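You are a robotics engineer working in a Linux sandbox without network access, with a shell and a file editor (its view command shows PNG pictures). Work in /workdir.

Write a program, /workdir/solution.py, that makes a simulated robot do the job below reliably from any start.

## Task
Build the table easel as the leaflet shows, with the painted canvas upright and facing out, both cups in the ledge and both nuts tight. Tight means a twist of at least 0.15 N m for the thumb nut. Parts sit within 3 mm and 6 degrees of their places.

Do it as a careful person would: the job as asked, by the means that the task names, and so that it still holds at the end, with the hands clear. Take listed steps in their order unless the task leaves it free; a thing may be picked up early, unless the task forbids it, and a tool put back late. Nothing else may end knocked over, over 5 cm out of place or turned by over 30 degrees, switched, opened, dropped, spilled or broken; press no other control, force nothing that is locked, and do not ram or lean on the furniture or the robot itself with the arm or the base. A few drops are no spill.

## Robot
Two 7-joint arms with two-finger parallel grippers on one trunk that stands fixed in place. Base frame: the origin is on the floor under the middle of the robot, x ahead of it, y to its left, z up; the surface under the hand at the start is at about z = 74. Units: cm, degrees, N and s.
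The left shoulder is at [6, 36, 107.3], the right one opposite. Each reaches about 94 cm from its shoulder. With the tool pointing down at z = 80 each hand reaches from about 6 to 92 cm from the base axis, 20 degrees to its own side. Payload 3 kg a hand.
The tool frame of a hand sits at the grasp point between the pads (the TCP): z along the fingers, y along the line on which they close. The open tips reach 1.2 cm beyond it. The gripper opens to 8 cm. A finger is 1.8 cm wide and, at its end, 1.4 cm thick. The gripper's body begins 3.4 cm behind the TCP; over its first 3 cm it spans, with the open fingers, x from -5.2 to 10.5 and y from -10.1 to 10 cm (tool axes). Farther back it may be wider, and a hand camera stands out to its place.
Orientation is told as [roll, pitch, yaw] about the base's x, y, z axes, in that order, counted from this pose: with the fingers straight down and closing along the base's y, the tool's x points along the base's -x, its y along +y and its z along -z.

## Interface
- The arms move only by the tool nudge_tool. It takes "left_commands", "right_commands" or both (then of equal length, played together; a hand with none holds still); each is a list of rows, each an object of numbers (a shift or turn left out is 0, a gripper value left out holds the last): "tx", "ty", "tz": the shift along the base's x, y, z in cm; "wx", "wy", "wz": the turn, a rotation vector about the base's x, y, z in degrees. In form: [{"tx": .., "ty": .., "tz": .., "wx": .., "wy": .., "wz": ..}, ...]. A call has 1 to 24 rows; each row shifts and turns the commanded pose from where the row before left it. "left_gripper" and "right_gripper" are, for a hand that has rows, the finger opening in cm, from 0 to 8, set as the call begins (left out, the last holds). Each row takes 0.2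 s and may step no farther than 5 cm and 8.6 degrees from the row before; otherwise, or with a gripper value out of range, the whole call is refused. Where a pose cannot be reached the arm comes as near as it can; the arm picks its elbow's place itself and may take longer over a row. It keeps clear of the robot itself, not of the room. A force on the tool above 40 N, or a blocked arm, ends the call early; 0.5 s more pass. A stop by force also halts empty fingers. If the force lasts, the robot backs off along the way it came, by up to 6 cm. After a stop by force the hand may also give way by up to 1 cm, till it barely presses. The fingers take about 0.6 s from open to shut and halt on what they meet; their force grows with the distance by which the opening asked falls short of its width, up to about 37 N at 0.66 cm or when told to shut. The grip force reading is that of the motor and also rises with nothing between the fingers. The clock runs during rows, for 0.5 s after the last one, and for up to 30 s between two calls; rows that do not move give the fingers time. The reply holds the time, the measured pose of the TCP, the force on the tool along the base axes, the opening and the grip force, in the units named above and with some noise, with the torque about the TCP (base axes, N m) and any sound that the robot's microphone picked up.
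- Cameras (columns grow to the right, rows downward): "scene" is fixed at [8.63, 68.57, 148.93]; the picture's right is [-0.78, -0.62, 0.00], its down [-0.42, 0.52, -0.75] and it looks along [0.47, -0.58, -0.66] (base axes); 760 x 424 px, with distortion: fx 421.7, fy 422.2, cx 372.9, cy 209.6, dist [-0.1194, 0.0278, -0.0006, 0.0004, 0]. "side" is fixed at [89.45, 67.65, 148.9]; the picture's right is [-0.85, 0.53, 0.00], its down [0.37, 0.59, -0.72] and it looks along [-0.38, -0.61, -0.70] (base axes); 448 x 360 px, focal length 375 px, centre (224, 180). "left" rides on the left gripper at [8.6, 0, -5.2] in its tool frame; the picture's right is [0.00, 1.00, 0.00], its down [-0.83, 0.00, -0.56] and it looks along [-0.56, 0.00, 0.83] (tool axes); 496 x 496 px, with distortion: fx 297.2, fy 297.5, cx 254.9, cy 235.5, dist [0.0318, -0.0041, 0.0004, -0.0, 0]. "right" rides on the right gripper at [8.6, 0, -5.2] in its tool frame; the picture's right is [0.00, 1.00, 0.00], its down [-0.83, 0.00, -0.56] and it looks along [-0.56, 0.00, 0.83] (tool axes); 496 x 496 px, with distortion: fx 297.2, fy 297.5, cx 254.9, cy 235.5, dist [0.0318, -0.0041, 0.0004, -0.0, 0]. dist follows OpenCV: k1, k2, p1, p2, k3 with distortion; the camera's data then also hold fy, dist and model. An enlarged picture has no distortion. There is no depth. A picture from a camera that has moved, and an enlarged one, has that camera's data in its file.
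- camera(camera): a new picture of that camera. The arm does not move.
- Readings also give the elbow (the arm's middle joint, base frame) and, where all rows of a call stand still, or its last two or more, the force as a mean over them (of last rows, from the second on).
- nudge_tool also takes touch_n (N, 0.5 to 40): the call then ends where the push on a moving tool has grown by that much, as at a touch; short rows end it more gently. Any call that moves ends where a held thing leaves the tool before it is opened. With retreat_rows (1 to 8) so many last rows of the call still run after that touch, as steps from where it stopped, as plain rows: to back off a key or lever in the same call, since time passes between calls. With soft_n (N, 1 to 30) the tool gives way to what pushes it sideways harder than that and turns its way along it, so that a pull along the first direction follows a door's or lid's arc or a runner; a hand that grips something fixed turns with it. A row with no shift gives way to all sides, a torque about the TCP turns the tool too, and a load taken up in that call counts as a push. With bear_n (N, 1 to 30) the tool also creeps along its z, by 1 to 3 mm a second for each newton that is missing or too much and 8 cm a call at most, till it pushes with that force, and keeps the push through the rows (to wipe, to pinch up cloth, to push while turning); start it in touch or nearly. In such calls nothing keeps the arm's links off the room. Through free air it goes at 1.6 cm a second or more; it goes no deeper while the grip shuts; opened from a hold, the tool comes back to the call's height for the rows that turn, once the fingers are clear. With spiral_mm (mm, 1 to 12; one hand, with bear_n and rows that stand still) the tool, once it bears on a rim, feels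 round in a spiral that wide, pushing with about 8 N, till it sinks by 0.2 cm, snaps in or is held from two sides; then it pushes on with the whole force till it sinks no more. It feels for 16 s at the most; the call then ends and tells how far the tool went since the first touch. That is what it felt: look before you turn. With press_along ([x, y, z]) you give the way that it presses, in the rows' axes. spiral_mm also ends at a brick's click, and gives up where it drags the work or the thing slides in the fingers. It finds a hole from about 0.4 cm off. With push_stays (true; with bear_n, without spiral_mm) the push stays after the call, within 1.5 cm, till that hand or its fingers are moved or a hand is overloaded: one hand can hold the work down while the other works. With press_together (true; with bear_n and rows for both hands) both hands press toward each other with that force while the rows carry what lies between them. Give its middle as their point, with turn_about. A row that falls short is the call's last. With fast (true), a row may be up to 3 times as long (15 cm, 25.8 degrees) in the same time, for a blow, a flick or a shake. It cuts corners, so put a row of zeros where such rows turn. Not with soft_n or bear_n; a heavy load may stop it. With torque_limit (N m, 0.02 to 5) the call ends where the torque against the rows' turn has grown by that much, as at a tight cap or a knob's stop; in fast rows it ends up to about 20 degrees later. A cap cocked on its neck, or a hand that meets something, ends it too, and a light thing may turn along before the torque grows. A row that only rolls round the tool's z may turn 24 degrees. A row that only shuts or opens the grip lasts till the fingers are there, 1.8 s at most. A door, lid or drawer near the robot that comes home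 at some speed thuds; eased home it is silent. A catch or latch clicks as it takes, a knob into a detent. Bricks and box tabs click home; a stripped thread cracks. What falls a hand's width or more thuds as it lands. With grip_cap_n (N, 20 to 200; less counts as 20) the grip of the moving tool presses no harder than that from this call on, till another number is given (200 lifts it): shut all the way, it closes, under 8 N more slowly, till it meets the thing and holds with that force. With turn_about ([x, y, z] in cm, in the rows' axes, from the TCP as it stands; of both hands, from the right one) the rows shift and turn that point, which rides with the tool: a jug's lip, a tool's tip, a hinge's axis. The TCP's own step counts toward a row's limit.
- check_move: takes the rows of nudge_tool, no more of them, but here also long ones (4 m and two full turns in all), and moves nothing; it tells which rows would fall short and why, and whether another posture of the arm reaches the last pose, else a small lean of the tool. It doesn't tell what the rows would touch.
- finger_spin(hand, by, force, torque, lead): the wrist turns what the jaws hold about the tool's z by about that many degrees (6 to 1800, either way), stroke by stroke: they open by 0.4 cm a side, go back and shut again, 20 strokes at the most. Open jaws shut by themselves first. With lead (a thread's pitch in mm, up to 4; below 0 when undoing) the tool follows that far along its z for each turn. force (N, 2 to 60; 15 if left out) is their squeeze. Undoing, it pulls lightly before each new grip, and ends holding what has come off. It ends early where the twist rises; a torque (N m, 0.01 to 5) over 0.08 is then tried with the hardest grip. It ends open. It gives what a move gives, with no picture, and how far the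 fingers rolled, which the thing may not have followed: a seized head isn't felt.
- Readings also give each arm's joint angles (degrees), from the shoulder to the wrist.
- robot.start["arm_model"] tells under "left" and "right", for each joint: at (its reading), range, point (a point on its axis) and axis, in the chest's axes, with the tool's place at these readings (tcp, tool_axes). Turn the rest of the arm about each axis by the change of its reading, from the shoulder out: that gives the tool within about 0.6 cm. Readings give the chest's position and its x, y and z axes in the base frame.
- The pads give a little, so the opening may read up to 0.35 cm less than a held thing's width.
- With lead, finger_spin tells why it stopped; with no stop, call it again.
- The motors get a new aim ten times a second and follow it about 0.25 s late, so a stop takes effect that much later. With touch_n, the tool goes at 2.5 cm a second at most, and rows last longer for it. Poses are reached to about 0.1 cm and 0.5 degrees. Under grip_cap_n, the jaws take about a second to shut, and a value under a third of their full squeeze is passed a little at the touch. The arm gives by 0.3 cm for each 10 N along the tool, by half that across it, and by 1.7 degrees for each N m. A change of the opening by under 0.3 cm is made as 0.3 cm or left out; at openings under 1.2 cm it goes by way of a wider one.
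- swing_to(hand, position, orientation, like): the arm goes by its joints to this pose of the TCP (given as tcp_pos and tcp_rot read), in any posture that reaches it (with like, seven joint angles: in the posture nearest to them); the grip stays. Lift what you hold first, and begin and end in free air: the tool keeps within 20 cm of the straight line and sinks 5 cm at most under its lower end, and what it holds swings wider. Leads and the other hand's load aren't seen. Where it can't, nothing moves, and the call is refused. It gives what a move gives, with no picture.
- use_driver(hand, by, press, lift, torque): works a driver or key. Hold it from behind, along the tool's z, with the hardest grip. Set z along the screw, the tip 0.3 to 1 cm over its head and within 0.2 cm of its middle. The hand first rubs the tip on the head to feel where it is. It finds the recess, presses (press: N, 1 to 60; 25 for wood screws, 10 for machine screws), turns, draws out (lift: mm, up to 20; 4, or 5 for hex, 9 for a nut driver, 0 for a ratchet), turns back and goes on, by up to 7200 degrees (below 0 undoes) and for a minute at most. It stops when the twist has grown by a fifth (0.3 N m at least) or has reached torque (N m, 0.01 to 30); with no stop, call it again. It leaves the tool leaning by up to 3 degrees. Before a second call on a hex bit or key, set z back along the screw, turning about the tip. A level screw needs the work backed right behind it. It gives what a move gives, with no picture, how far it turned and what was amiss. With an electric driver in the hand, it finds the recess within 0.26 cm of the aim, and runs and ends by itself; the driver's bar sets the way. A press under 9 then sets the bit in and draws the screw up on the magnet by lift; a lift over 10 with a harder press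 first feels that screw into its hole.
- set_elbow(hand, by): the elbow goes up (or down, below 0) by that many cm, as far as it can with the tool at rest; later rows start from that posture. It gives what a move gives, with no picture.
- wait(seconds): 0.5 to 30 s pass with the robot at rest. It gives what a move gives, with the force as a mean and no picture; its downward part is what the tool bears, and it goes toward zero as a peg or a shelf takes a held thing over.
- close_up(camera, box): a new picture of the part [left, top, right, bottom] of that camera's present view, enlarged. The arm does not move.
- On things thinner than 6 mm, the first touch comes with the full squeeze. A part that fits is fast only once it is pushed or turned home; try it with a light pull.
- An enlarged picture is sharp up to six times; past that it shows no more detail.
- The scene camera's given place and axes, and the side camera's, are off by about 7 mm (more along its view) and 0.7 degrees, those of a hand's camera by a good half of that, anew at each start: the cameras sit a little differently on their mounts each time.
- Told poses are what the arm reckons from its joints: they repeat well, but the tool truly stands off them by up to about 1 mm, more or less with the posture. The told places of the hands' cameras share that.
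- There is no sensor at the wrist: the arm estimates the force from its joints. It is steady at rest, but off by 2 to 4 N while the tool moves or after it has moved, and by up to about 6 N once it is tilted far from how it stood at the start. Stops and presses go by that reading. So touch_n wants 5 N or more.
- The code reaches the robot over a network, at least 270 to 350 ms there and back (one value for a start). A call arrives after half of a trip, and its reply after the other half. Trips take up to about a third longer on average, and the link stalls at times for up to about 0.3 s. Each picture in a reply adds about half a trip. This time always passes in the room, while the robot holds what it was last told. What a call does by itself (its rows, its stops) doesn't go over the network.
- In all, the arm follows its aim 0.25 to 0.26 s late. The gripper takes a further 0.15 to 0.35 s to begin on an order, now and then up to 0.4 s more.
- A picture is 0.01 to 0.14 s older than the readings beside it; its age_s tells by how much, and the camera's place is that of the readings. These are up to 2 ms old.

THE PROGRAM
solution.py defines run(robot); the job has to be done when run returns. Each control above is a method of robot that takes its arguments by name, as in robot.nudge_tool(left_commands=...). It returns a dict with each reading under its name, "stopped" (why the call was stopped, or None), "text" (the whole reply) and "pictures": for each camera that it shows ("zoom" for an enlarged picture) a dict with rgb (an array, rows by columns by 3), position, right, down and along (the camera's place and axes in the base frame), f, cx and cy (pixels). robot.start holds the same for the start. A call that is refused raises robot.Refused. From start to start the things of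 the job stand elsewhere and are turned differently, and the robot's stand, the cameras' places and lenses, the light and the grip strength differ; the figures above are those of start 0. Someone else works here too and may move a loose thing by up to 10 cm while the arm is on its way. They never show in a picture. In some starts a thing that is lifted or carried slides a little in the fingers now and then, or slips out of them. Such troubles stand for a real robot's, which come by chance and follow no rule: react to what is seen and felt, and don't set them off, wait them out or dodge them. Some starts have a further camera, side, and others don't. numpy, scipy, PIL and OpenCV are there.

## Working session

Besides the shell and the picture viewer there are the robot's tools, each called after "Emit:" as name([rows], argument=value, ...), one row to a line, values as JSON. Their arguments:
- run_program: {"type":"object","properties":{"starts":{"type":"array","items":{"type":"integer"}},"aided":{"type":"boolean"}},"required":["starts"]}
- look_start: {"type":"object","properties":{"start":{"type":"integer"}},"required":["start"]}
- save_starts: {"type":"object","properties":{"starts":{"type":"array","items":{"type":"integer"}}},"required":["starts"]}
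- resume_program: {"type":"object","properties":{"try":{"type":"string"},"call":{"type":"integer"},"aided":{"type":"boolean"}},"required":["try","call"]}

Start 0 reads:
clock: 0.0
left_tcp_pos: [61.91, 12.44, 107.5]
left_tcp_rot: [0.0, 0.0, 0.0]
left_wrist_force: [0.0, 0.0, 0.0]
left_moment: [0.0, 0.0, 0.0]
left_opening: 8.0
left_finger_force: 0.2
left_joint angles: [18.1, 10.0, 5.1, 105.1, -1.0, 64.9, 23.6]
left_elbow: [18.69, 31.1, 137.01]
right_tcp_pos: [55.76, -36.44, 103.54]
right_tcp_rot: [0.1, 0.0, 0.0]
right_wrist_force: [0.0, 0.0, 0.0]
right_moment: [0.0, 0.0, 0.0]
right_opening: 8.0
right_finger_force: 0.0
right_joint angles: [-1.3, -6.2, 0.8, 131.4, 0.2, 54.8, -0.6]
right_elbow: [10.79, -36.0, 139.62]
chest position: [0.01, 0.01, 107.32]
chest axes: [[1.0, 0.0004, 0.0], [-0.0004, 1.0, 0.0], [0.0, 0.0, 1.0]]
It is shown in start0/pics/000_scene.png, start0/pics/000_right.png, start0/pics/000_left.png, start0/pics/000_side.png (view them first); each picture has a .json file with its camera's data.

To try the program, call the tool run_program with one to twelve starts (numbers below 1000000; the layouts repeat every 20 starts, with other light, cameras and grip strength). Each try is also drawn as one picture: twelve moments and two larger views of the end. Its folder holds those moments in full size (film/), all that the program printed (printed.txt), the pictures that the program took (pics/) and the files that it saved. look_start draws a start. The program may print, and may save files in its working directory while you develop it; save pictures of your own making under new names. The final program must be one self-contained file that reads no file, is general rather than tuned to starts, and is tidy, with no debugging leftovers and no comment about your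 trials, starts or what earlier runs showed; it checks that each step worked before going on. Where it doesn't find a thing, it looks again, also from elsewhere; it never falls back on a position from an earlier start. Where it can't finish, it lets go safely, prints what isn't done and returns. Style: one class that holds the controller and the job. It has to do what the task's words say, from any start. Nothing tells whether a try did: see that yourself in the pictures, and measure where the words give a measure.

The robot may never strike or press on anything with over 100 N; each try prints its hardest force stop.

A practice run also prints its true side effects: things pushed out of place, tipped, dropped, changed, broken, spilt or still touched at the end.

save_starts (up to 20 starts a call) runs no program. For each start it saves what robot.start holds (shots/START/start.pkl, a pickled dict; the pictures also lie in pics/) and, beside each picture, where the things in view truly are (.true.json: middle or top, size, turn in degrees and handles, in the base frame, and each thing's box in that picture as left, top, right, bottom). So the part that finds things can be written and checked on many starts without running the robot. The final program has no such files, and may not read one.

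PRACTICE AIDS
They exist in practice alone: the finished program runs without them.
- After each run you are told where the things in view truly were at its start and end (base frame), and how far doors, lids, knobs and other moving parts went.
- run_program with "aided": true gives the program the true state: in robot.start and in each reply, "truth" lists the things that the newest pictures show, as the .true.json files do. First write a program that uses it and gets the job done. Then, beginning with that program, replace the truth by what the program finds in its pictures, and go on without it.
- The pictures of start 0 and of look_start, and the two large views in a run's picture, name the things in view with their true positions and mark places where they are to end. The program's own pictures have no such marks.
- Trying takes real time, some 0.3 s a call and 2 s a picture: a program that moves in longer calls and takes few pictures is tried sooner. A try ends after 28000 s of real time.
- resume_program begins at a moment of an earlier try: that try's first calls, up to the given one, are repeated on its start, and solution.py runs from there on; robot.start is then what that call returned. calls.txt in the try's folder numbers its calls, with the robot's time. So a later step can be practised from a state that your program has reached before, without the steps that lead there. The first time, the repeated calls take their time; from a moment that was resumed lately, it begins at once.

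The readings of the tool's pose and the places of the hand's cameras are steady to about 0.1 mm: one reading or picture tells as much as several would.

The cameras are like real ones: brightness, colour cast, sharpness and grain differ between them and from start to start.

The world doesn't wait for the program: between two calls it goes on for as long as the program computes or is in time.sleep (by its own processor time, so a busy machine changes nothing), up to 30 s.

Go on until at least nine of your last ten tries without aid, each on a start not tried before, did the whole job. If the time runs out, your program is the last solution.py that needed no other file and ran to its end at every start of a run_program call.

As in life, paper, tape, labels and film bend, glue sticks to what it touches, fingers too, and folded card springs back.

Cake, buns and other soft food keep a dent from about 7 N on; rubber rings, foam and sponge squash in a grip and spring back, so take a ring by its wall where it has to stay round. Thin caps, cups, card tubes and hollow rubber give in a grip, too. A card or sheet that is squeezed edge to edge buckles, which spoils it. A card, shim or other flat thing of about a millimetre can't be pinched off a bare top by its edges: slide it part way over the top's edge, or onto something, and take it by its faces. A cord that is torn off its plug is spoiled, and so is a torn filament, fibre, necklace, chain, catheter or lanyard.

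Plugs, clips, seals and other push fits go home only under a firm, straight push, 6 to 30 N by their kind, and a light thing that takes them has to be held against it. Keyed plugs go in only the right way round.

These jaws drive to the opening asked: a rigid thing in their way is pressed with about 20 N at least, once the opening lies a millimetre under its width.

```bash
cd /workdir; ls -laR . | head -60; cat start0/pics/*.json | head -150; nproc; free -g; python3 -V
```

```text
.:
total 16
drwxr-xr-x  4 agent agent 4096 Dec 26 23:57 .
drwxr-xr-x 22 root  root  4096 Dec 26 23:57 ..
drwxr-xr-x  2 agent agent 4096 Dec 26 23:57 pics
drwxr-xr-x  3 agent agent 4096 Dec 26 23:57 start0

./pics:
total 8
drwxr-xr-x 2 agent agent 4096 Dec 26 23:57 .
drwxr-xr-x 4 agent agent 4096 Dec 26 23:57 ..

./start0:
total 12
drwxr-xr-x 3 agent agent 4096 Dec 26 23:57 .
drwxr-xr-x 4 agent agent 4096 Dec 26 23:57 ..
drwxr-xr-x 2 agent agent 4096 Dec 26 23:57 pics

./start0/pics:
total 1324
drwxr-xr-x 2 agent agent   4096 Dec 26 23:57 .
drwxr-xr-x 3 agent agent   4096 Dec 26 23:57 ..
-rw-r--r-- 1 agent agent    268 Jan  1  1970 000_left.json
-rw-r--r-- 1 agent agent 284214 Jan  1  1970 000_left.png
-rw-r--r-- 1 agent agent    270 Jan  1  1970 000_right.json
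-rw-r--r-- 1 agent agent 335637 Jan  1  1970 000_right.png
-rw-r--r-- 1 agent agent    274 Jan  1  1970 000_scene.json
-rw-r--r-- 1 agent agent 407820 Jan  1  1970 000_scene.png
-rw-r--r-- 1 agent agent    194 Jan  1  1970 000_side.json
-rw-r--r-- 1 agent agent 295086 Jan  1  1970 000_side.png
{"position": [53.21, 12.5, 112.73], "right": [-0.0001, 1.0, 0.0011], "down": [0.8272, -0.0005, 0.5619], "along": [0.5619, 0.001, -0.8272], "f": 297.2, "cx": 254.9, "cy": 235.5, "fy": 297.5, "dist": [0.0318, -0.0041, 0.0004, -0.0, 0], "model": "radial", "age_s": 0.048}{"position": [47.07, -36.43, 108.73], "right": [0.0007, 1.0, 0.0016], "down": [0.8273, -0.0015, 0.5617], "along": [0.5617, 0.0009, -0.8273], "f": 297.2, "cx": 254.9, "cy": 235.5, "fy": 297.5, "dist": [0.0318, -0.0041, 0.0004, -0.0, 0], "model": "radial", "age_s": 0.026}{"position": [8.63, 68.57, 148.93], "right": [-0.7809, -0.6246, 0.0], "down": [-0.4151, 0.519, -0.7472], "along": [0.4667, -0.5835, -0.6646], "f": 421.7, "cx": 372.9, "cy": 209.6, "fy": 422.2, "dist": [-0.1194, 0.0278, -0.0006, 0.0004, 0], "model": "radial", "age_s": 0.078}{"position": [89.45, 67.65, 148.9], "right": [-0.8468, 0.5319, 0.0], "down": [0.3715, 0.5915, -0.7156], "along": [-0.3806, -0.606, -0.6985], "f": 375.4, "cx": 224.0, "cy": 180.0, "age_s": 0.076}2
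               total        used        free      shared  buff/cache   available
Mem:               3           0           3           0           0           3
Swap:              0           0           0
Python 3.13.15
```

View /workdir/start0/pics/000_scene.png

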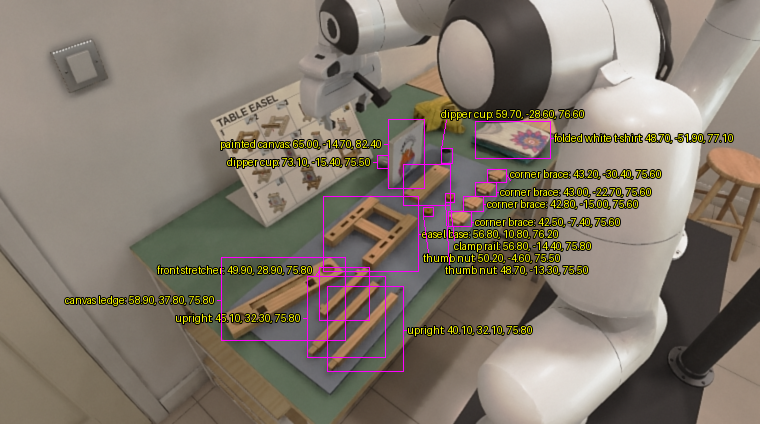

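View /workdir/start0/pics/000_right.png

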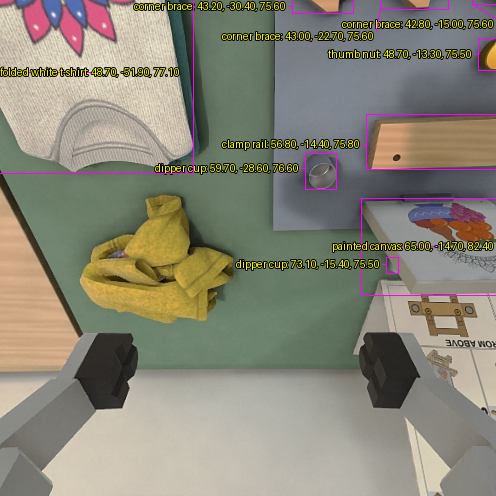

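View /workdir/start0/pics/000_left.png

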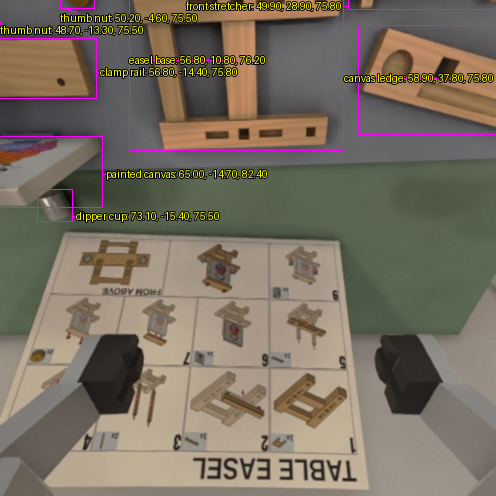

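View /workdir/start0/pics/000_side.png

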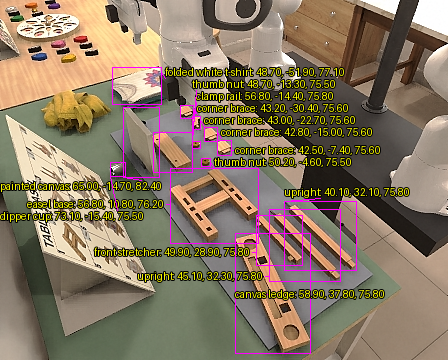

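Emit:
save_starts(starts=[0,1,2,3,4,5,6,7,8,9,10,11,12,13,14,15,16,17,18,19])

```text
shots/0: start.pkl, pics/000_scene.true.json, pics/000_right.true.json, pics/000_left.true.json, pics/000_side.true.json
shots/1: start.pkl, pics/000_scene.true.json, pics/000_right.true.json, pics/000_left.true.json, pics/000_side.true.json
shots/2: start.pkl, pics/000_scene.true.json, pics/000_right.true.json, pics/000_left.true.json, pics/000_side.true.json
shots/3: start.pkl, pics/000_scene.true.json, pics/000_right.true.json, pics/000_left.true.json, pics/000_side.true.json
shots/4: start.pkl, pics/000_scene.true.json, pics/000_right.true.json, pics/000_left.true.json, pics/000_side.true.json
shots/5: start.pkl, pics/000_scene.true.json, pics/000_right.true.json, pics/000_left.true.json, pics/000_side.true.json
shots/6: start.pkl, pics/000_scene.true.json, pics/000_right.true.json, pics/000_left.true.json, pics/000_side.true.json
shots/7: start.pkl, pics/000_scene.true.json, pics/000_right.true.json, pics/000_left.true.json, pics/000_side.true.json
shots/8: start.pkl, pics/000_scene.true.json, pics/000_right.true.json, pics/000_left.true.json, pics/000_side.true.json
shots/9: start.pkl, pics/000_scene.true.json, pics/000_right.true.json, pics/000_left.true.json, pics/000_side.true.json
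shots/10: start.pkl, pics/000_scene.true.json, pics/000_right.true.json, pics/000_left.true.json, pics/000_side.true.json
shots/11: start.pkl, pics/000_scene.true.json, pics/000_right.true.json, pics/000_left.true.json, pics/000_side.true.json
shots/12: start.pkl, pics/000_scene.true.json, pics/000_right.true.json, pics/000_left.true.json, pics/000_side.true.json
shots/13: start.pkl, pics/000_scene.true.json, pics/000_right.true.json, pics/000_left.true.json, pics/000_side.true.json
shots/14: start.pkl, pics/000_scene.true.json, pics/000_right.true.json, pics/000_left.true.json, pics/000_side.true.json
shots/15: start.pkl, pics/000_scene.true.json, pics/000_right.true.json, pics/000_left.true.json, pics/000_side.true.json
shots/16: start.pkl, pics/000_scene.true.json, pics/000_right.true.json, pics/000_left.true.json, pics/000_side.true.json
shots/17: start.pkl, pics/000_scene.true.json, pics/000_right.true.json, pics/000_left.true.json, pics/000_side.true.json
shots/18: start.pkl, pics/000_scene.true.json, pics/000_right.true.json, pics/000_left.true.json, pics/000_side.true.json
shots/19: start.pkl, pics/000_scene.true.json, pics/000_right.true.json, pics/000_left.true.json, pics/000_side.true.json
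```

```bash
cd /workdir; ls shots/0/pics; python3 -c "
import json,pickle
d=json.load(open('shots/0/pics/000_scene.true.json'))
print(type(d))
for t in (d if isinstance(d,list) else d.items()): print(t)
s=pickle.load(open('shots/0/start.pkl','rb'))
for k,v in s.items():
    if k!='pictures': print(k, repr(v)[:2500])
for k,v in s['pictures'].items(): print(k, {a:(b if a!='rgb' else b.shape) for a,b in v.items()})
"; pip list 2>/dev/null | head -40
```

```text
000_left.json
000_left.png
000_left.true.json
000_right.json
000_right.png
000_right.true.json
000_scene.json
000_scene.png
000_scene.true.json
000_side.json
000_side.png
000_side.true.json
<class 'dict'>
('time_s', 0.0)
('things', [{'name': 'easel base', 'centre': [56.8, 10.8, 76.2], 'size': [15.0, 19.0, 2.6], 'yaw': -178.0, 'tilt': 0, 'foot_top_z': [74.9, 77.5], 'box': [323, 196, 418, 271]}, {'name': 'front stretcher', 'centre': [49.9, 28.9, 75.8], 'size': [15.0, 1.8, 2.6], 'yaw': -88.0, 'tilt': 90, 'foot_top_z': [74.9, 76.7], 'box': [319, 267, 369, 320]}, {'name': 'upright', 'centre': [40.1, 32.1, 75.8], 'size': [1.8, 1.8, 24.2], 'yaw': -147.0, 'tilt': 90, 'foot_top_z': [74.9, 76.7], 'box': [327, 286, 403, 371]}, {'name': 'corner brace', 'centre': [42.5, -7.4, 75.6], 'size': [1.4, 4.3, 5.0], 'yaw': -109.0, 'tilt': 90, 'foot_top_z': [74.9, 76.3], 'box': [448, 211, 471, 226]}, {'name': 'corner brace', 'centre': [42.8, -15.0, 75.6], 'size': [1.4, 4.3, 5.0], 'yaw': -109.0, 'tilt': 90, 'foot_top_z': [74.9, 76.3], 'box': [463, 196, 483, 211]}, {'name': 'upright', 'centre': [45.1, 32.3, 75.8], 'size': [1.8, 1.8, 24.2], 'yaw': -147.0, 'tilt': 90, 'foot_top_z': [74.9, 76.7], 'box': [307, 276, 385, 357]}, {'name': 'corner brace', 'centre': [43.0, -22.7, 75.6], 'size': [1.4, 4.3, 5.0], 'yaw': -109.0, 'tilt': 90, 'foot_top_z':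 [74.9, 76.3], 'box': [475, 182, 496, 196]}, {'name': 'corner brace', 'centre': [43.2, -30.4, 75.6], 'size': [1.4, 4.3, 5.0], 'yaw': -109.0, 'tilt': 90, 'foot_top_z': [74.9, 76.3], 'box': [487, 169, 506, 182]}, {'name': 'canvas ledge', 'centre': [58.9, 37.8, 75.8], 'size': [27.0, 5.6, 1.8], 'yaw': 76.0, 'tilt': 0, 'foot_top_z': [74.9, 76.7], 'box': [221, 257, 345, 340]}, {'name': 'painted canvas', 'centre': [65.0, -14.7, 82.4], 'size': [15.0, 1.6, 15.0], 'yaw': -88.0, 'tilt': 0, 'foot_top_z': [74.9, 89.9], 'box': [388, 119, 424, 188]}, {'name': 'clamp rail', 'centre': [56.8, -14.4, 75.8], 'size': [17.0, 5.0, 1.8], 'yaw': -88.0, 'tilt': 0, 'foot_top_z': [74.9, 76.7], 'box': [403, 164, 450, 205]}, {'name': 'dipper cup', 'centre': [59.7, -28.6, 76.6], 'size': [3.0, 3.0, 3.4], 'yaw': 96.0, 'tilt': 0, 'foot_top_z': [74.9, 78.3], 'box': [441, 148, 452, 163]}, {'name': 'dipper cup', 'centre': [73.1, -15.4, 75.5], 'size': [3.0, 3.0, 3.4], 'yaw': 96.0, 'tilt': 90, 'foot_top_z': [73.8, 77.1], 'box': [377, 155, 388, 168]}, {'name': 'thumb nut', 'centre': [50.2, -4.6, 75.5], 'size': [2.5, 2.4, 1.2], 'yaw': 57.0, 'tilt': 0, 'foot_top_z': [74.9, 76.1], 'box': [423, 207, 433, 216]}, {'name': 'thumb nut', 'centre': [48.7, -13.3, 75.5], 'size': [2.5, 2.4, 1.2], 'yaw': -3.0, 'tilt': 0, 'foot_top_z': [74.9, 76.1], 'box': [445, 193, 454, 202]}, {'name': 'folded white t-shirt', 'centre': [48.7, -51.9, 77.1], 'size': [18.9, 22.9, 2.1], 'yaw': -89.0, 'tilt': 0, 'foot_top_z': [76.1, 78.2], 'box': [475, 121, 550, 158]}])
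stopped None
text 'clock: 0.0\nleft_tcp_pos: [61.91, 12.44, 107.5]\nleft_tcp_rot: [0.0, 0.0, 0.0]\nleft_wrist_force: [0.0, 0.0, 0.0]\nleft_moment: [0.0, 0.0, 0.0]\nleft_opening: 8.0\nleft_finger_force: 0.2\nleft_joint angles: [18.1, 10.0, 5.1, 105.1, -1.0, 64.9, 23.6]\nleft_elbow: [18.69, 31.1, 137.01]\nright_tcp_pos: [55.76, -36.44, 103.54]\nright_tcp_rot: [0.1, 0.0, 0.0]\nright_wrist_force: [0.0, 0.0, 0.0]\nright_moment: [0.0, 0.0, 0.0]\nright_opening: 8.0\nright_finger_force: 0.0\nright_joint angles: [-1.3, -6.2, 0.8, 131.4, 0.2, 54.8, -0.6]\nright_elbow: [10.79, -36.0, 139.62]\nchest position: [0.01, 0.01, 107.32]\nchest axes: [[1.0, 0.0004, 0.0], [-0.0004, 1.0, 0.0], [0.0, 0.0, 1.0]]'
clock 0.0
left_tcp_pos [61.91, 12.44, 107.5]
left_tcp_rot [0.0, 0.0, 0.0]
left_wrist_force [0.0, 0.0, 0.0]
left_moment [0.0, 0.0, 0.0]
left_opening 8.0
left_finger_force 0.2
left_joint angles [18.1, 10.0, 5.1, 105.1, -1.0, 64.9, 23.6]
left_elbow [18.69, 31.1, 137.01]
right_tcp_pos [55.76, -36.44, 103.54]
right_tcp_rot [0.1, 0.0, 0.0]
right_wrist_force [0.0, 0.0, 0.0]
right_moment [0.0, 0.0, 0.0]
right_opening 8.0
right_finger_force 0.0
right_joint angles [-1.3, -6.2, 0.8, 131.4, 0.2, 54.8, -0.6]
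right_elbow [10.79, -36.0, 139.62]
chest position [0.01, 0.01, 107.32]
chest axes [[1.0, 0.0004, 0.0], [-0.0004, 1.0, 0.0], [0.0, 0.0, 1.0]]
arm_model {'left': {'at': [18.12, 10.03, 5.09, 105.05, -1.0, 64.94, 23.58], 'range': [[-164.0, 164.0], [-99.0, 99.0], [-164.0, 164.0], [6.0, 174.0], [-164.0, 164.0], [-33.0, 179.0], [-209.0, 119.0]], 'point': [[6.0, 36.0, 0.0], [6.0, 36.0, 0.0], [11.23, 34.29, 31.12], [18.69, 31.08, 29.69], [53.84, 15.91, 20.9], [53.84, 15.91, 20.9], [61.91, 12.39, 10.21]], 'axis': [[0.0, 0.0, -1.0], [0.3111, 0.9504, 0.0], [-0.1655, 0.0542, -0.9847], [0.3929, 0.9195, -0.0155], [-0.8305, 0.362, 0.4233], [0.3997, 0.9167, 0.0003], [-0.0004, -0.0001, 1.0]], 'slides': [False, False, False, False, False, False, False], 'tcp': [61.92, 12.39, 0.21], 'tool_axes': [[-1.0, -0.0004, -0.0004], [-0.0004, 1.0, 0.0001], [0.0004, 0.0001, -1.0]]}, 'right': {'at': [-1.32, -6.2, 0.76, 131.36, 0.17, 54.81, -0.64], 'range': [[-164.0, 164.0], [-99.0, 99.0], [-164.0, 164.0], [6.0, 174.0], [-164.0, 164.0], [-33.0, 179.0], [-209.0, 119.0]], 'point': [[6.0, -36.0, 0.0], [6.0, -36.0, 0.0], [2.59, -35.92, 31.42], [10.79, -36.0, 32.31], [46.93, -36.38, 16.94], [46.93, -36.38, 16.94], [55.74, -36.47, 6.24]], 'axis': [[0.0, 0.0, 1.0], [0.023, 0.9997, 0.0], [-0.1079, 0.0025, 0.9942], [0.0098, 1.0, -0.0014], [0.8175, -0.0089, -0.5759], [0.0116, 0.9999, 0.001], [0.0006, 0.001, -1.0]], 'slides': [False, False, False, False, False, False, False], 'tcp': [55.74, -36.46, -3.76], 'tool_axes': [[-1.0, 0.0003, -0.0006], [0.0003, 1.0, 0.001], [0.0006, 0.001, -1.0]]}}
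scene {'position': array([  8.63,  68.57, 148.93]), 'right': array([-0.7809, -0.6246,  0.    ]), 'down': array([-0.4151,  0.519 , -0.7472]), 'along': array([ 0.4667, -0.5835, -0.6646]), 'f': 421.7, 'cx': 372.9, 'cy': 209.6, 'fy': 422.2, 'dist': array([-0.1194,  0.0278, -0.0006,  0.0004,  0.    ]), 'model': 'radial', 'age_s': 0.078, 'rgb': (424, 760, 3)}
right {'position': array([ 47.07, -36.43, 108.73]), 'right': array([7.0e-04, 1.0e+00, 1.6e-03]), 'down': array([ 0.8273, -0.0015,  0.5617]), 'along': array([ 0.5617,  0.0009, -0.8273]), 'f': 297.2, 'cx': 254.9, 'cy': 235.5, 'fy': 297.5, 'dist': array([ 0.0318, -0.0041,  0.0004, -0.    ,  0.    ]), 'model': 'radial', 'age_s': 0.026, 'rgb': (496, 496, 3)}
left {'position': array([ 53.21,  12.5 , 112.73]), 'right': array([-1.0e-04,  1.0e+00,  1.1e-03]), 'down': array([ 8.272e-01, -5.000e-04,  5.619e-01]), 'along': array([ 0.5619,  0.001 , -0.8272]), 'f': 297.2, 'cx': 254.9, 'cy': 235.5, 'fy': 297.5, 'dist': array([ 0.0318, -0.0041,  0.0004, -0.    ,  0.    ]), 'model': 'radial', 'age_s': 0.048, 'rgb': (496, 496, 3)}
side {'position': array([ 89.45,  67.65, 148.9 ]), 'right': array([-0.8468,  0.5319,  0.    ]), 'down': array([ 0.3715,  0.5915, -0.7156]), 'along': array([-0.3806, -0.606 , -0.6985]), 'f': 375.4, 'cx': 224.0, 'cy': 180.0, 'age_s': 0.076, 'rgb': (360, 448, 3)}
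```

```bash
cd /workdir; mkdir -p tmp; python3 -c "
import json,pickle,numpy as np
from PIL import Image, ImageDraw
W=Image.new('RGB',(4*500,5*300))
for i in range(20):
    s=pickle.load(open(f'shots/{i}/start.pkl','rb'))
    im=Image.fromarray(s['pictures']['scene']['rgb']); print(i,im.size,list(s['pictures']),s['left_tcp_pos'],s['right_tcp_pos'],s['chest position'], np.round(s['pictures']['scene']['position']))
    im=im.resize((500,300)); ImageDraw.Draw(im).text((5,5),str(i),fill=(255,0,0))
    W.paste(im,((i%4)*500,(i//4)*300))
W.save('tmp/all.png')
"
```

```text
0 (760, 424) ['scene', 'right', 'left', 'side'] [61.91, 12.44, 107.5] [55.76, -36.44, 103.54] [0.01, 0.01, 107.32] [  9.  69. 149.]
1 (760, 424) ['scene', 'right', 'left', 'side'] [61.68, 22.23, 109.04] [62.39, -25.59, 107.33] [0.01, 0.01, 107.29] [  8.  95. 168.]
2 (760, 424) ['scene', 'right', 'left', 'side'] [55.45, 25.76, 105.27] [61.8, -21.28, 101.57] [-0.0, -0.0, 107.29] [-17.  95. 156.]
3 (760, 424) ['scene', 'right', 'left', 'side'] [48.07, 6.44, 102.42] [54.97, -33.92, 101.63] [0.0, 0.0, 107.3] [ 84.  51. 159.]
4 (760, 424) ['scene', 'right', 'left', 'side'] [53.64, 34.11, 101.4] [59.05, -13.69, 103.36] [0.01, -0.01, 107.3] [  2. -81. 159.]
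5 (760, 424) ['scene', 'right', 'left', 'side'] [54.39, 30.59, 101.47] [49.8, -14.91, 108.95] [-0.0, -0.0, 107.3] [  4.  91. 138.]
6 (760, 424) ['scene', 'right', 'left', 'side'] [65.23, 15.56, 102.78] [47.07, -27.67, 103.3] [0.01, 0.01, 107.3] [ 28.  84. 137.]
7 (760, 424) ['scene', 'right', 'left', 'side'] [52.53, 16.89, 101.46] [54.61, -28.98, 103.32] [0.0, 0.01, 107.28] [  8. -27. 161.]
8 (760, 424) ['scene', 'right', 'left', 'side'] [51.15, 18.69, 99.9] [48.57, -22.8, 105.29] [0.0, -0.0, 107.31] [  5. 111. 153.]
9 (760, 424) ['scene', 'right', 'left', 'side'] [47.79, 26.5, 105.74] [61.62, -16.69, 107.56] [-0.01, -0.01, 107.3] [ 88. 111. 177.]
10 (760, 424) ['scene', 'right', 'left', 'side'] [62.67, 30.01, 99.48] [59.06, -22.44, 104.61] [0.0, -0.01, 107.31] [ 94. -49. 143.]
11 (760, 424) ['scene', 'right', 'left', 'side'] [48.71, 29.31, 106.38] [48.18, -5.7, 102.03] [0.0, -0.02, 107.3] [ 11. 126. 152.]
12 (760, 424) ['scene', 'right', 'left', 'side'] [60.13, 30.6, 110.12] [63.61, -21.8, 100.31] [0.0, -0.01, 107.3] [  4.  77. 147.]
13 (760, 424) ['scene', 'right', 'left', 'side'] [49.1, 23.61, 99.93] [64.26, -16.6, 105.35] [-0.02, 0.0, 107.3] [ 18. 119. 164.]
14 (760, 424) ['scene', 'right', 'left', 'side'] [64.73, 16.85, 105.45] [54.16, -33.24, 107.12] [-0.0, -0.01, 107.3] [ 21.  73. 160.]
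15 (760, 424) ['scene', 'right', 'left', 'side'] [65.99, 11.93, 104.62] [49.6, -31.28, 99.4] [-0.01, 0.02, 107.3] [ 25.  67. 152.]
16 (760, 424) ['scene', 'right', 'left', 'side'] [54.51, 21.91, 108.79] [62.1, -20.66, 107.84] [0.01, -0.0, 107.29] [ 24.  84. 153.]
17 (760, 424) ['scene', 'right', 'left', 'side'] [53.3, 12.82, 105.48] [58.31, -33.32, 105.87] [-0.01, 0.0, 107.31] [ -0.  68. 150.]
18 (760, 424) ['scene', 'right', 'left', 'side'] [59.25, 34.2, 102.11] [59.14, -21.86, 106.27] [-0.0, -0.0, 107.29] [ -2.  70. 155.]
19 (760, 424) ['scene', 'right', 'left', 'side'] [45.5, 30.6, 105.58] [59.14, -12.03, 102.93] [0.01, -0.0, 107.29] [  6. 116. 163.]
```

View /workdir/tmp/all.png

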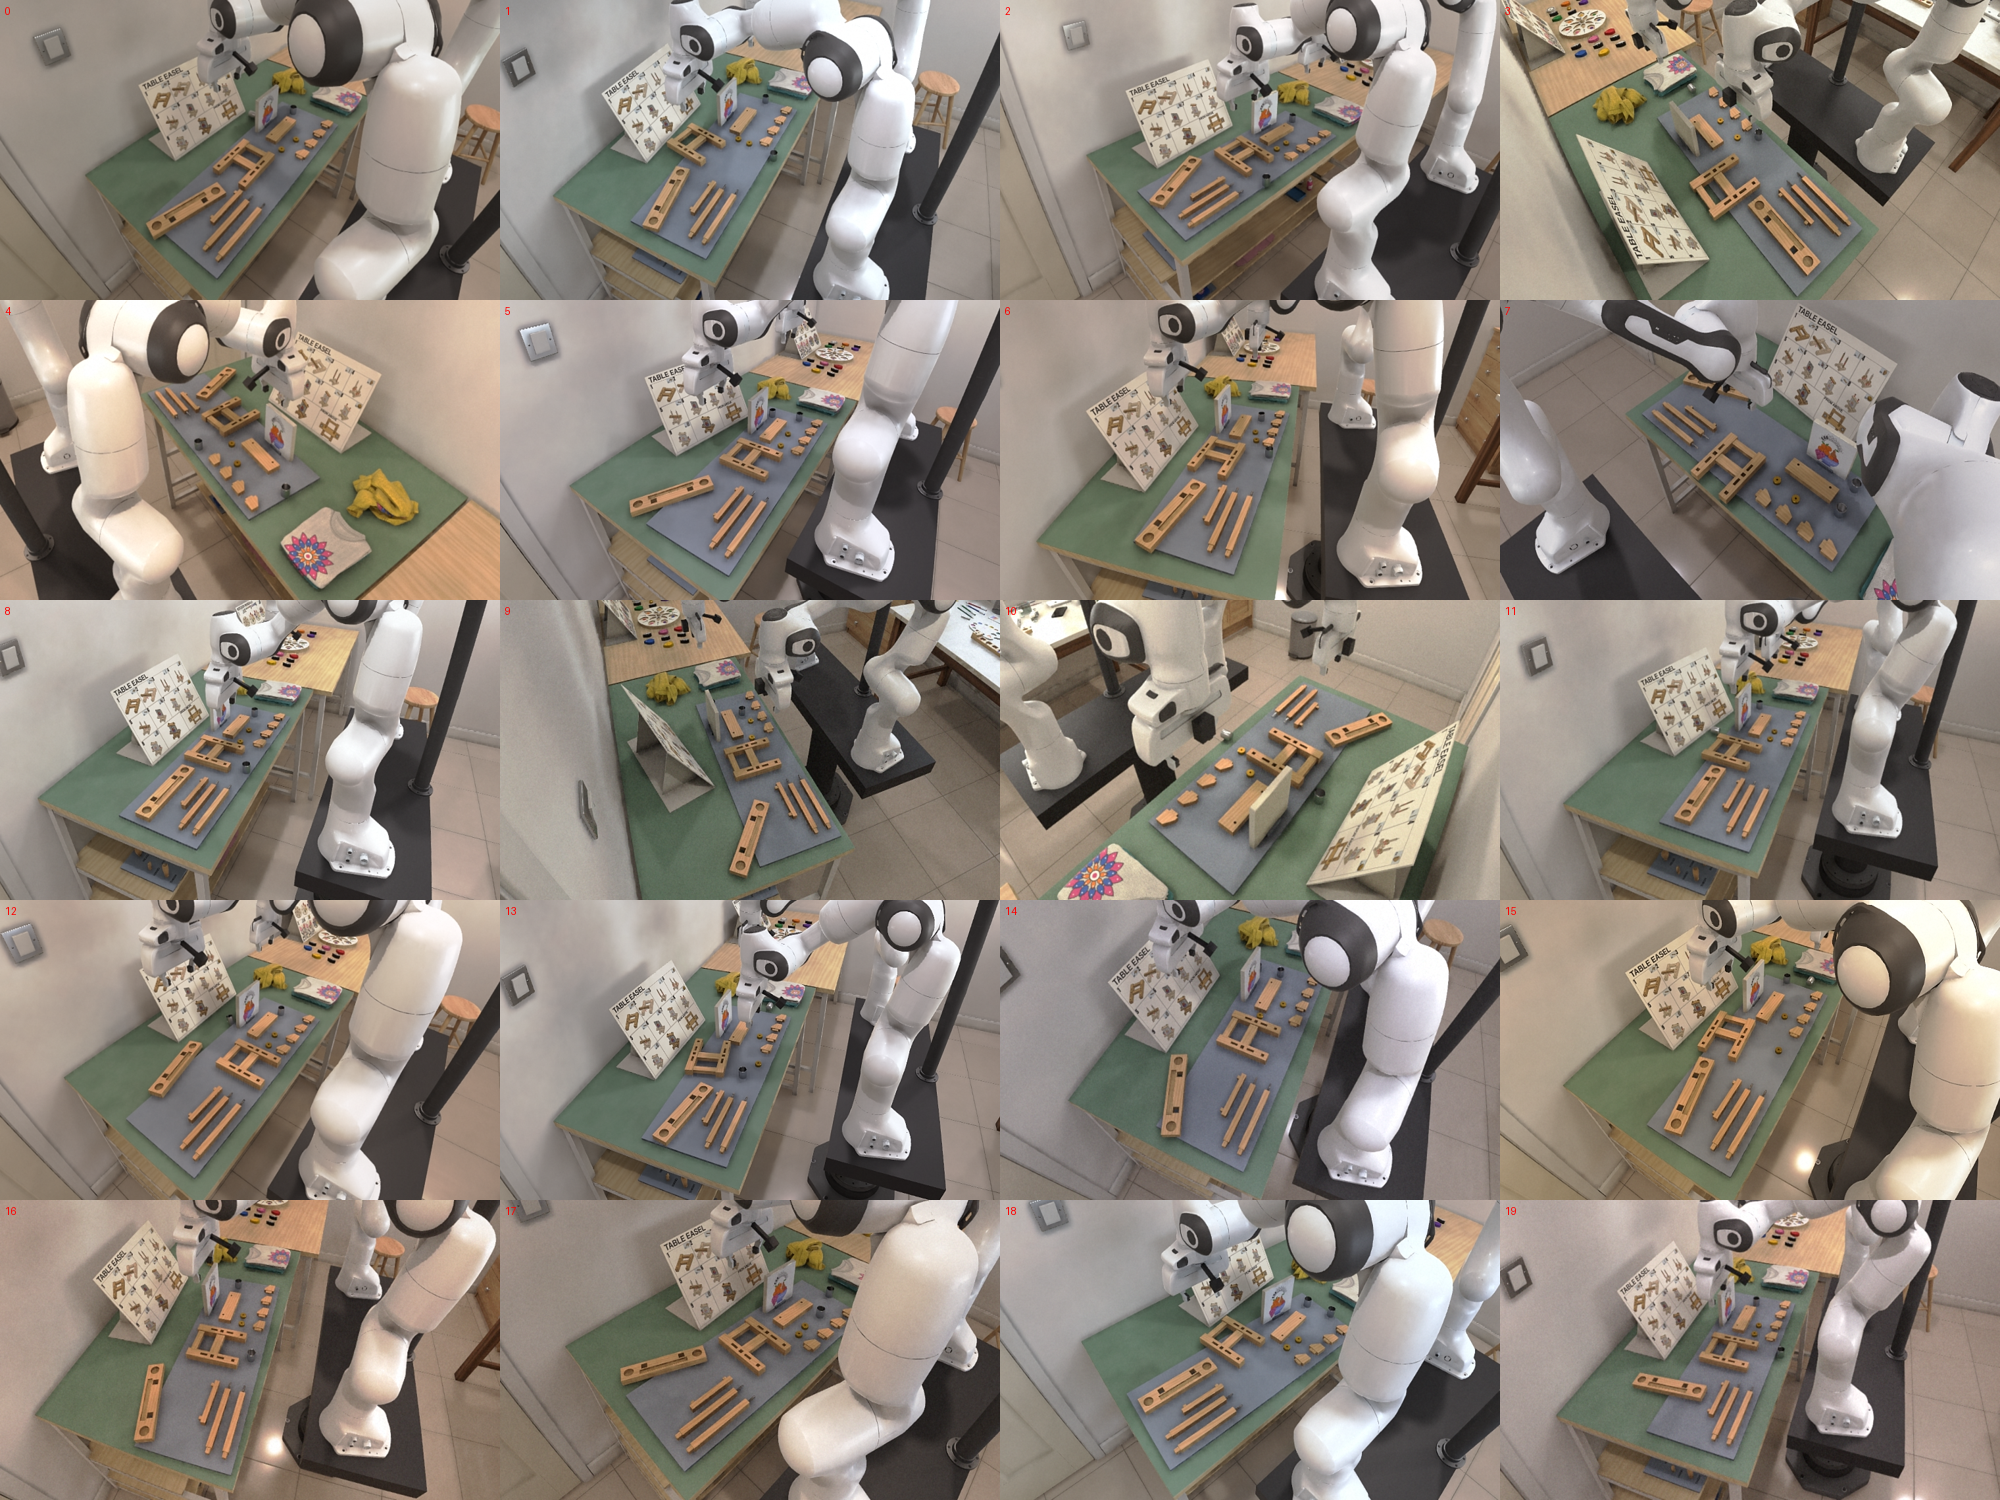

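```bash
cd /workdir; cat > tmp/truth.py <<'E'
import json,glob
def truth(i):
    out={}
    for f in glob.glob(f'/workdir/shots/{i}/pics/*.true.json'):
        for t in json.load(open(f))['things']:
            out[(t['name'],tuple(t['centre']))]=t
    return sorted(out.values(),key=lambda t:(t['name'],t['centre']))
E
python3 -c "
import sys; sys.path.insert(0,'tmp')
from truth import *
for n in ['easel base','canvas ledge','dipper cup','upright','front stretcher','painted canvas','clamp rail','thumb nut']:
    print(n, {tuple(t['size']) for i in range(20) for t in truth(i) if t['name']==n})
    print(' | '.join(str(i)+':'+';'.join('%.0f,%.0f,%.1f y%.0f t%d'%(*t['centre'],t['yaw'],t['tilt']) for t in truth(i) if t['name']==n) for i in range(20)))
n='corner brace'
print(' | '.join(str(i)+':'+';'.join('%.0f,%.0f y%.0f t%d'%(*t['centre'][:2],t['yaw'],t['tilt']) for t in truth(i) if t['name']==n) for i in range(0,20,3)))
print({t['name'] for i in range(20) for t in truth(i)})
"
```

```text
easel base {(15.0, 19.0, 2.6)}
0:57,11,76.2 y-178 t0 | 1:73,7,76.1 y-101 t1 | 2:65,17,76.2 y-90 t0 | 3:58,9,76.1 y-92 t1 | 4:63,18,76.2 y97 t0 | 5:45,22,76.2 y-88 t0 | 6:55,7,76.2 y171 t0 | 7:48,17,76.1 y-88 t1 | 8:60,12,76.2 y-93 t0 | 9:52,22,76.2 y-91 t0 | 10:60,12,76.2 y-90 t0 | 11:54,23,76.2 y-94 t0 | 12:44,18,76.2 y-88 t0 | 13:69,21,76.2 y13 t0 | 14:46,12,76.2 y-92 t0 | 15:68,7,76.1 y-172 t1 | 16:53,19,76.2 y-88 t0 | 17:49,12,76.2 y-92 t0 | 18:58,24,76.1 y-79 t1 | 19:46,22,76.2 y-90 t0
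canvas ledge {(27.0, 5.6, 1.8)}
0:59,38,75.8 y76 t0 | 1:68,34,75.8 y-80 t0 | 2:71,45,75.8 y113 t0 | 3:54,33,75.8 y-91 t0 | 4:71,43,75.8 y28 t0 | 5:57,51,75.8 y56 t5 | 6:61,34,75.8 y-106 t0 | 7:70,46,75.8 y-68 t0 | 8:66,38,75.8 y-93 t0 | 9:65,52,75.8 y-129 t0 | 10:74,39,75.7 y65 t6 | 11:55,47,75.8 y-90 t0 | 12:65,34,75.6 y-77 t7 | 13:65,49,75.8 y-100 t0 | 14:60,41,75.8 y115 t0 | 15:66,33,75.8 y-77 t0 | 16:67,46,75.7 y110 t6 | 17:64,38,75.7 y-117 t6 | 18:55,49,75.8 y-92 t0 | 19:60,45,75.7 y-178 t3
dipper cup {(3.0, 3.0, 3.4)}
0:60,-29,76.6 y96 t0;73,-15,75.5 y96 t90 | 1:42,-1,75.7 y-15 t0;60,-32,76.6 y70 t0 | 2:48,22,76.6 y78 t0;69,-18,76.6 y59 t0 | 3:35,1,76.6 y-85 t0;41,-38,75.5 y-4 t90 | 4:44,10,76.6 y-46 t0;56,-25,76.6 y-121 t0 | 5:41,-15,76.6 y35 t0;53,-11,76.6 y-77 t0 | 6:37,1,76.6 y-170 t0;44,-24,76.6 y-159 t0 | 7:59,-17,76.6 y-84 t0;69,-16,76.6 y25 t0 | 8:45,17,76.6 y-34 t0;57,-22,76.6 y167 t0 | 9:46,-5,76.6 y70 t0;58,-15,76.6 y-86 t0 | 10:39,9,75.5 y93 t91;76,6,75.7 y18 t0 | 11:56,-15,76.6 y-66 t0;67,11,75.5 y-90 t91 | 12:50,-16,76.6 y-152 t0;65,2,76.1 y24 t21 | 13:52,26,76.6 y-153 t0;56,-23,75.5 y-1 t90 | 14:46,-22,76.6 y-55 t0;56,-21,76.6 y133 t0 | 15:54,-39,75.5 y-3 t90;63,-34,76.6 y10 t0 | 16:40,20,76.6 y-135 t0;56,-16,76.6 y41 t0 | 17:42,-16,76.6 y67 t0;46,-28,76.6 y-27 t0 | 18:44,-16,76.6 y-53 t0;54,-14,76.6 y-81 t0 | 19:27,16,75.7 y-2 t0;46,-12,76.6 y54 t0
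upright {(1.8, 1.8, 24.2)}
0:40,32,75.8 y-147 t90;45,32,75.8 y-147 t90 | 1:47,32,75.8 y-170 t90;52,32,75.8 y-170 t90 | 2:51,42,75.8 y-144 t90;56,42,75.8 y-144 t90 | 3:35,34,75.8 y-165 t90;40,33,75.8 y-165 t90 | 4:44,40,75.8 y-163 t90;49,40,75.8 y-163 t90 | 5:30,47,75.8 y-165 t90;35,47,75.8 y-165 t90 | 6:41,33,75.8 y-155 t90;46,32,75.8 y-155 t90 | 7:46,42,75.8 y-33 t90;51,42,75.8 y-33 t90 | 8:47,38,75.8 y-137 t90;52,38,75.8 y-137 t90 | 9:38,47,75.8 y-164 t90;44,47,75.8 y-164 t90 | 10:46,38,75.8 y-155 t90;51,38,75.8 y-155 t90 | 11:35,48,75.8 y-166 t90;40,48,75.8 y-166 t90 | 12:36,44,75.8 y-130 t90;42,44,75.8 y-130 t90 | 13:47,48,75.8 y-155 t90;52,48,75.8 y-155 t90 | 14:33,38,75.8 y-169 t90;38,38,75.8 y-169 t90 | 15:45,32,75.8 y-166 t90;50,32,75.8 y-166 t90 | 16:38,44,75.8 y-157 t90;43,44,75.8 y-157 t90 | 17:36,38,75.8 y-168 t90;41,38,75.8 y-168 t90 | 18:37,49,75.8 y-172 t90;42,49,75.8 y-172 t90 | 19:32,48,75.8 y-165 t90;37,48,75.8 y-165 t90
front stretcher {(15.0, 1.8, 2.6)}
0:50,29,75.8 y-88 t90 | 1:57,29,75.8 y-90 t90 | 2:61,39,75.8 y-90 t90 | 3:45,30,75.8 y-91 t90 | 4:54,37,75.8 y-90 t90 | 5:40,44,75.8 y-88 t90 | 6:50,29,75.8 y-95 t90 | 7:55,39,75.8 y-89 t90 | 8:57,34,75.8 y-93 t90 | 9:48,44,75.8 y-91 t90 | 10:56,34,75.8 y-90 t90 | 11:45,44,75.8 y-90 t90 | 12:46,40,75.8 y-90 t90 | 13:57,44,75.8 y-90 t90 | 14:42,34,75.8 y-92 t90 | 15:55,28,75.8 y-89 t90 | 16:48,41,75.8 y-88 t90 | 17:46,34,75.8 y-92 t90 | 18:46,46,75.8 y-92 t90 | 19:42,44,75.8 y-90 t90
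painted canvas {(15.0, 1.6, 15.0)}
0:65,-15,82.4 y-88 t0 | 1:71,-15,82.4 y-90 t0 | 2:74,-5,82.4 y-90 t0 | 3:58,-15,82.4 y-91 t0 | 4:68,-7,82.4 y-90 t0 | 5:55,0,82.4 y-88 t0 | 6:60,-16,82.4 y-95 t0 | 7:70,-5,82.4 y-89 t0 | 8:68,-10,82.4 y-93 t0 | 9:61,-0,82.4 y-91 t0 | 10:70,-10,82.4 y-90 t0 | 11:58,0,82.4 y-90 t0 | 12:60,-4,82.4 y-90 t0 | 13:71,0,82.4 y-90 t0 | 14:55,-10,82.4 y-92 t0 | 15:70,-15,82.4 y-89 t0 | 16:64,-2,82.4 y-88 t0 | 17:58,-10,82.4 y-92 t0 | 18:58,1,82.4 y-92 t0 | 19:56,0,82.4 y-90 t0
clamp rail {(17.0, 5.0, 1.8)}
0:57,-14,75.8 y-88 t0 | 1:62,-14,75.8 y-90 t0 | 2:66,-4,75.8 y-90 t0 | 3:50,-14,75.8 y-91 t0 | 4:59,-7,75.8 y-90 t0 | 5:47,0,75.8 y-88 t0 | 6:52,-15,75.8 y-95 t0 | 7:62,-5,75.8 y-89 t0 | 8:60,-9,75.8 y-93 t0 | 9:53,0,75.8 y-91 t0 | 10:62,-9,75.8 y-90 t0 | 11:50,1,75.8 y-90 t0 | 12:52,-4,75.8 y-90 t0 | 13:62,0,75.8 y-90 t0 | 14:46,-9,75.8 y-92 t0 | 15:61,-15,75.8 y-89 t0 | 16:56,-2,75.8 y-88 t0 | 17:50,-9,75.8 y-92 t0 | 18:50,2,75.8 y98 t0 | 19:48,0,75.8 y-90 t0
thumb nut {(2.5, 2.4, 1.2)}
0:49,-13,75.5 y-3 t0;50,-5,75.5 y57 t0 | 1:54,-3,75.5 y63 t0;59,-3,75.5 y-85 t0 | 2:59,-2,75.5 y90 t0;59,4,75.5 y90 t0 | 3:42,-4,75.5 y-147 t0;42,-14,75.5 y-78 t0 | 4:51,-6,75.5 y-155 t0;54,4,75.5 y-86 t0 | 5:39,8,75.5 y92 t0;40,-1,75.5 y-112 t0 | 6:43,-7,75.5 y5 t0;45,-13,75.5 y85 t0 | 7:54,-5,75.5 y-3 t0;55,3,75.5 y91 t0 | 8:54,-9,75.5 y-100 t0;54,1,75.5 y-48 t0 | 9:45,1,75.5 y13 t0;48,10,75.5 y161 t0 | 10:48,6,75.5 y-43 t0;55,0,75.5 y-7 t0 | 11:43,3,75.5 y90 t0;43,9,75.5 y90 t0 | 12:44,5,75.5 y121 t0;45,-2,75.5 y90 t0 | 13:49,18,75.5 y47 t0;54,1,75.5 y60 t0 | 14:39,-7,75.5 y88 t0;46,2,75.5 y-4 t0 | 15:49,3,75.5 y158 t0;54,-13,75.5 y91 t0 | 16:48,6,75.5 y92 t0;49,1,75.5 y65 t0 | 17:42,-2,75.5 y-33 t0;43,-7,75.5 y88 t0 | 18:43,4,75.5 y88 t0;43,10,75.5 y88 t0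 | 19:40,2,75.5 y90 t0;40,8,75.5 y90 t0
0:42,-7 y-109 t90;43,-15 y-109 t90;43,-23 y-109 t90;43,-30 y-109 t90 | 3:35,-29 y-114 t90;35,-22 y-114 t90;36,-14 y-114 t90;36,-6 y-114 t90 | 6:36,-30 y-115 t90;37,-22 y-115 t90;38,-14 y-115 t90;38,-6 y-115 t90 | 9:39,-15 y-112 t90;39,-8 y-112 t90;39,0 y-112 t90;39,8 y-112 t90 | 12:38,-19 y-109 t90;38,-11 y-109 t90;38,-4 y-109 t90;38,4 y-109 t90 | 15:47,-8 y-112 t90;47,-15 y-112 t90;48,-23 y-112 t90;48,-31 y-112 t90 | 18:35,-13 y-115 t90;36,-6 y-115 t90;36,2 y-115 t90;36,10 y-115 t90
{'clamp rail', 'yellow t-shirt', 'front stretcher', 'folded white t-shirt', 'thumb nut', 'dipper cup', 'corner brace', 'upright', 'easel base', 'leaflet', 'painted canvas', 'canvas ledge', 'long grey parts board'}
```

Emit:
look_start(start=4)

```text
clock: 0.0
left_tcp_pos: [53.64, 34.11, 101.4]
left_tcp_rot: [-0.1, -0.1, 0.0]
left_wrist_force: [0.0, 0.0, 0.0]
left_moment: [0.0, 0.0, 0.0]
left_opening: 7.99
left_finger_force: 0.0
left_joint angles: [1.6, -8.0, 0.6, 136.9, 0.2, 51.1, 2.1]
left_elbow: [9.71, 35.79, 139.7]
right_tcp_pos: [59.05, -13.69, 103.36]
right_tcp_rot: [0.0, 0.0, 0.0]
right_wrist_force: [0.0, 0.0, 0.0]
right_moment: [0.0, 0.0, 0.0]
right_opening: 7.99
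right_finger_force: 0.0
right_joint angles: [17.9, 6.8, 5.0, 115.6, -0.7, 57.6, 23.3]
right_elbow: [17.11, -31.6, 137.71]
chest position: [0.01, -0.01, 107.3]
chest axes: [[1.0, 0.0, 0.0], [0.0, 1.0, 0.0], [0.0, 0.0, 1.0]]
pictures: runs/002_start4/pics/000_scene.png, runs/002_start4/pics/000_right.png, runs/002_start4/pics/000_left.png, runs/002_start4/pics/000_side.png
```

View /workdir/runs/002_start4/pics/000_scene.png

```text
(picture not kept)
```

```bash
cd /workdir; python3 -c "
import sys; sys.path.insert(0,'tmp')
from truth import *
for i in range(20):
  for t in truth(i):
    if t['name'] in ('leaflet','long grey parts board') : print(i,{k:v for k,v in t.items() if k!='box'})
" | head -30; ls -R runs | head -20
```

```text
1 {'name': 'long grey parts board', 'centre': [59.2, 7.0, 75.0], 'size': [82.0, 30.0, 2.1], 'yaw': -90.0, 'tilt': 0, 'foot_top_z': [74.0, 76.1]}
3 {'name': 'long grey parts board', 'centre': [46.8, 7.7, 75.0], 'size': [82.0, 30.0, 2.1], 'yaw': -91.0, 'tilt': 0, 'foot_top_z': [74.0, 76.1]}
4 {'name': 'long grey parts board', 'centre': [56.2, 14.6, 75.0], 'size': [82.0, 30.0, 2.1], 'yaw': -90.0, 'tilt': 0, 'foot_top_z': [74.0, 76.1]}
5 {'name': 'long grey parts board', 'centre': [42.7, 21.6, 75.0], 'size': [82.0, 30.0, 2.1], 'yaw': -88.0, 'tilt': 0, 'foot_top_z': [74.0, 76.1]}
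6 {'name': 'leaflet', 'centre': [82.6, 5.8, 87.3], 'size': [42.0, 19.3, 26.5], 'yaw': -96.0, 'tilt': 0, 'foot_top_z': [74.0, 100.5]}
7 {'name': 'long grey parts board', 'centre': [58.2, 16.7, 75.0], 'size': [82.0, 30.0, 2.1], 'yaw': -89.0, 'tilt': 0, 'foot_top_z': [74.0, 76.1]}
8 {'name': 'long grey parts board', 'centre': [58.0, 12.4, 75.0], 'size': [82.0, 30.0, 2.1], 'yaw': -93.0, 'tilt': 0, 'foot_top_z': [74.0, 76.1]}
9 {'name': 'long grey parts board', 'centre': [50.2, 21.7, 75.0], 'size': [82.0, 30.0, 2.1], 'yaw': -91.0, 'tilt': 0, 'foot_top_z': [74.0, 76.1]}
10 {'name': 'long grey parts board', 'centre': [58.1, 12.1, 75.0], 'size': [82.0, 30.0, 2.1], 'yaw': -90.0, 'tilt': 0, 'foot_top_z': [74.0, 76.1]}
11 {'name': 'long grey parts board', 'centre': [47.2, 22.1, 75.0], 'size': [82.0, 30.0, 2.1], 'yaw': -90.0, 'tilt': 0, 'foot_top_z': [74.0, 76.1]}
13 {'name': 'long grey parts board', 'centre': [59.2, 22.0, 75.0], 'size': [82.0, 30.0, 2.1], 'yaw': -90.0, 'tilt': 0, 'foot_top_z': [74.0, 76.1]}
14 {'name': 'leaflet', 'centre': [80.3, 7.8, 87.3], 'size': [42.0, 19.3, 26.5], 'yaw': -91.0, 'tilt': 0, 'foot_top_z': [74.0, 100.5]}
16 {'name': 'long grey parts board', 'centre': [51.4, 19.3, 75.0], 'size': [82.0, 30.0, 2.1], 'yaw': -88.0, 'tilt': 0, 'foot_top_z': [74.0, 76.1]}
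17 {'name': 'long grey parts board', 'centre': [47.2, 12.5, 75.0], 'size': [82.0, 30.0, 2.1], 'yaw': -92.0, 'tilt': 0, 'foot_top_z': [74.0, 76.1]}
18 {'name': 'long grey parts board', 'centre': [47.6, 23.4, 75.0], 'size': [82.0, 30.0, 2.1], 'yaw': -92.0, 'tilt': 0, 'foot_top_z': [74.0, 76.1]}
19 {'name': 'long grey parts board', 'centre': [44.2, 22.0, 75.0], 'size': [82.0, 30.0, 2.1], 'yaw': -90.0, 'tilt': 0, 'foot_top_z': [74.0, 76.1]}
runs:
002_start4

runs/002_start4:
pics

runs/002_start4/pics:
000_left.json
000_left.png
000_right.json
000_right.png
000_scene.json
000_scene.png
000_side.json
000_side.png
```

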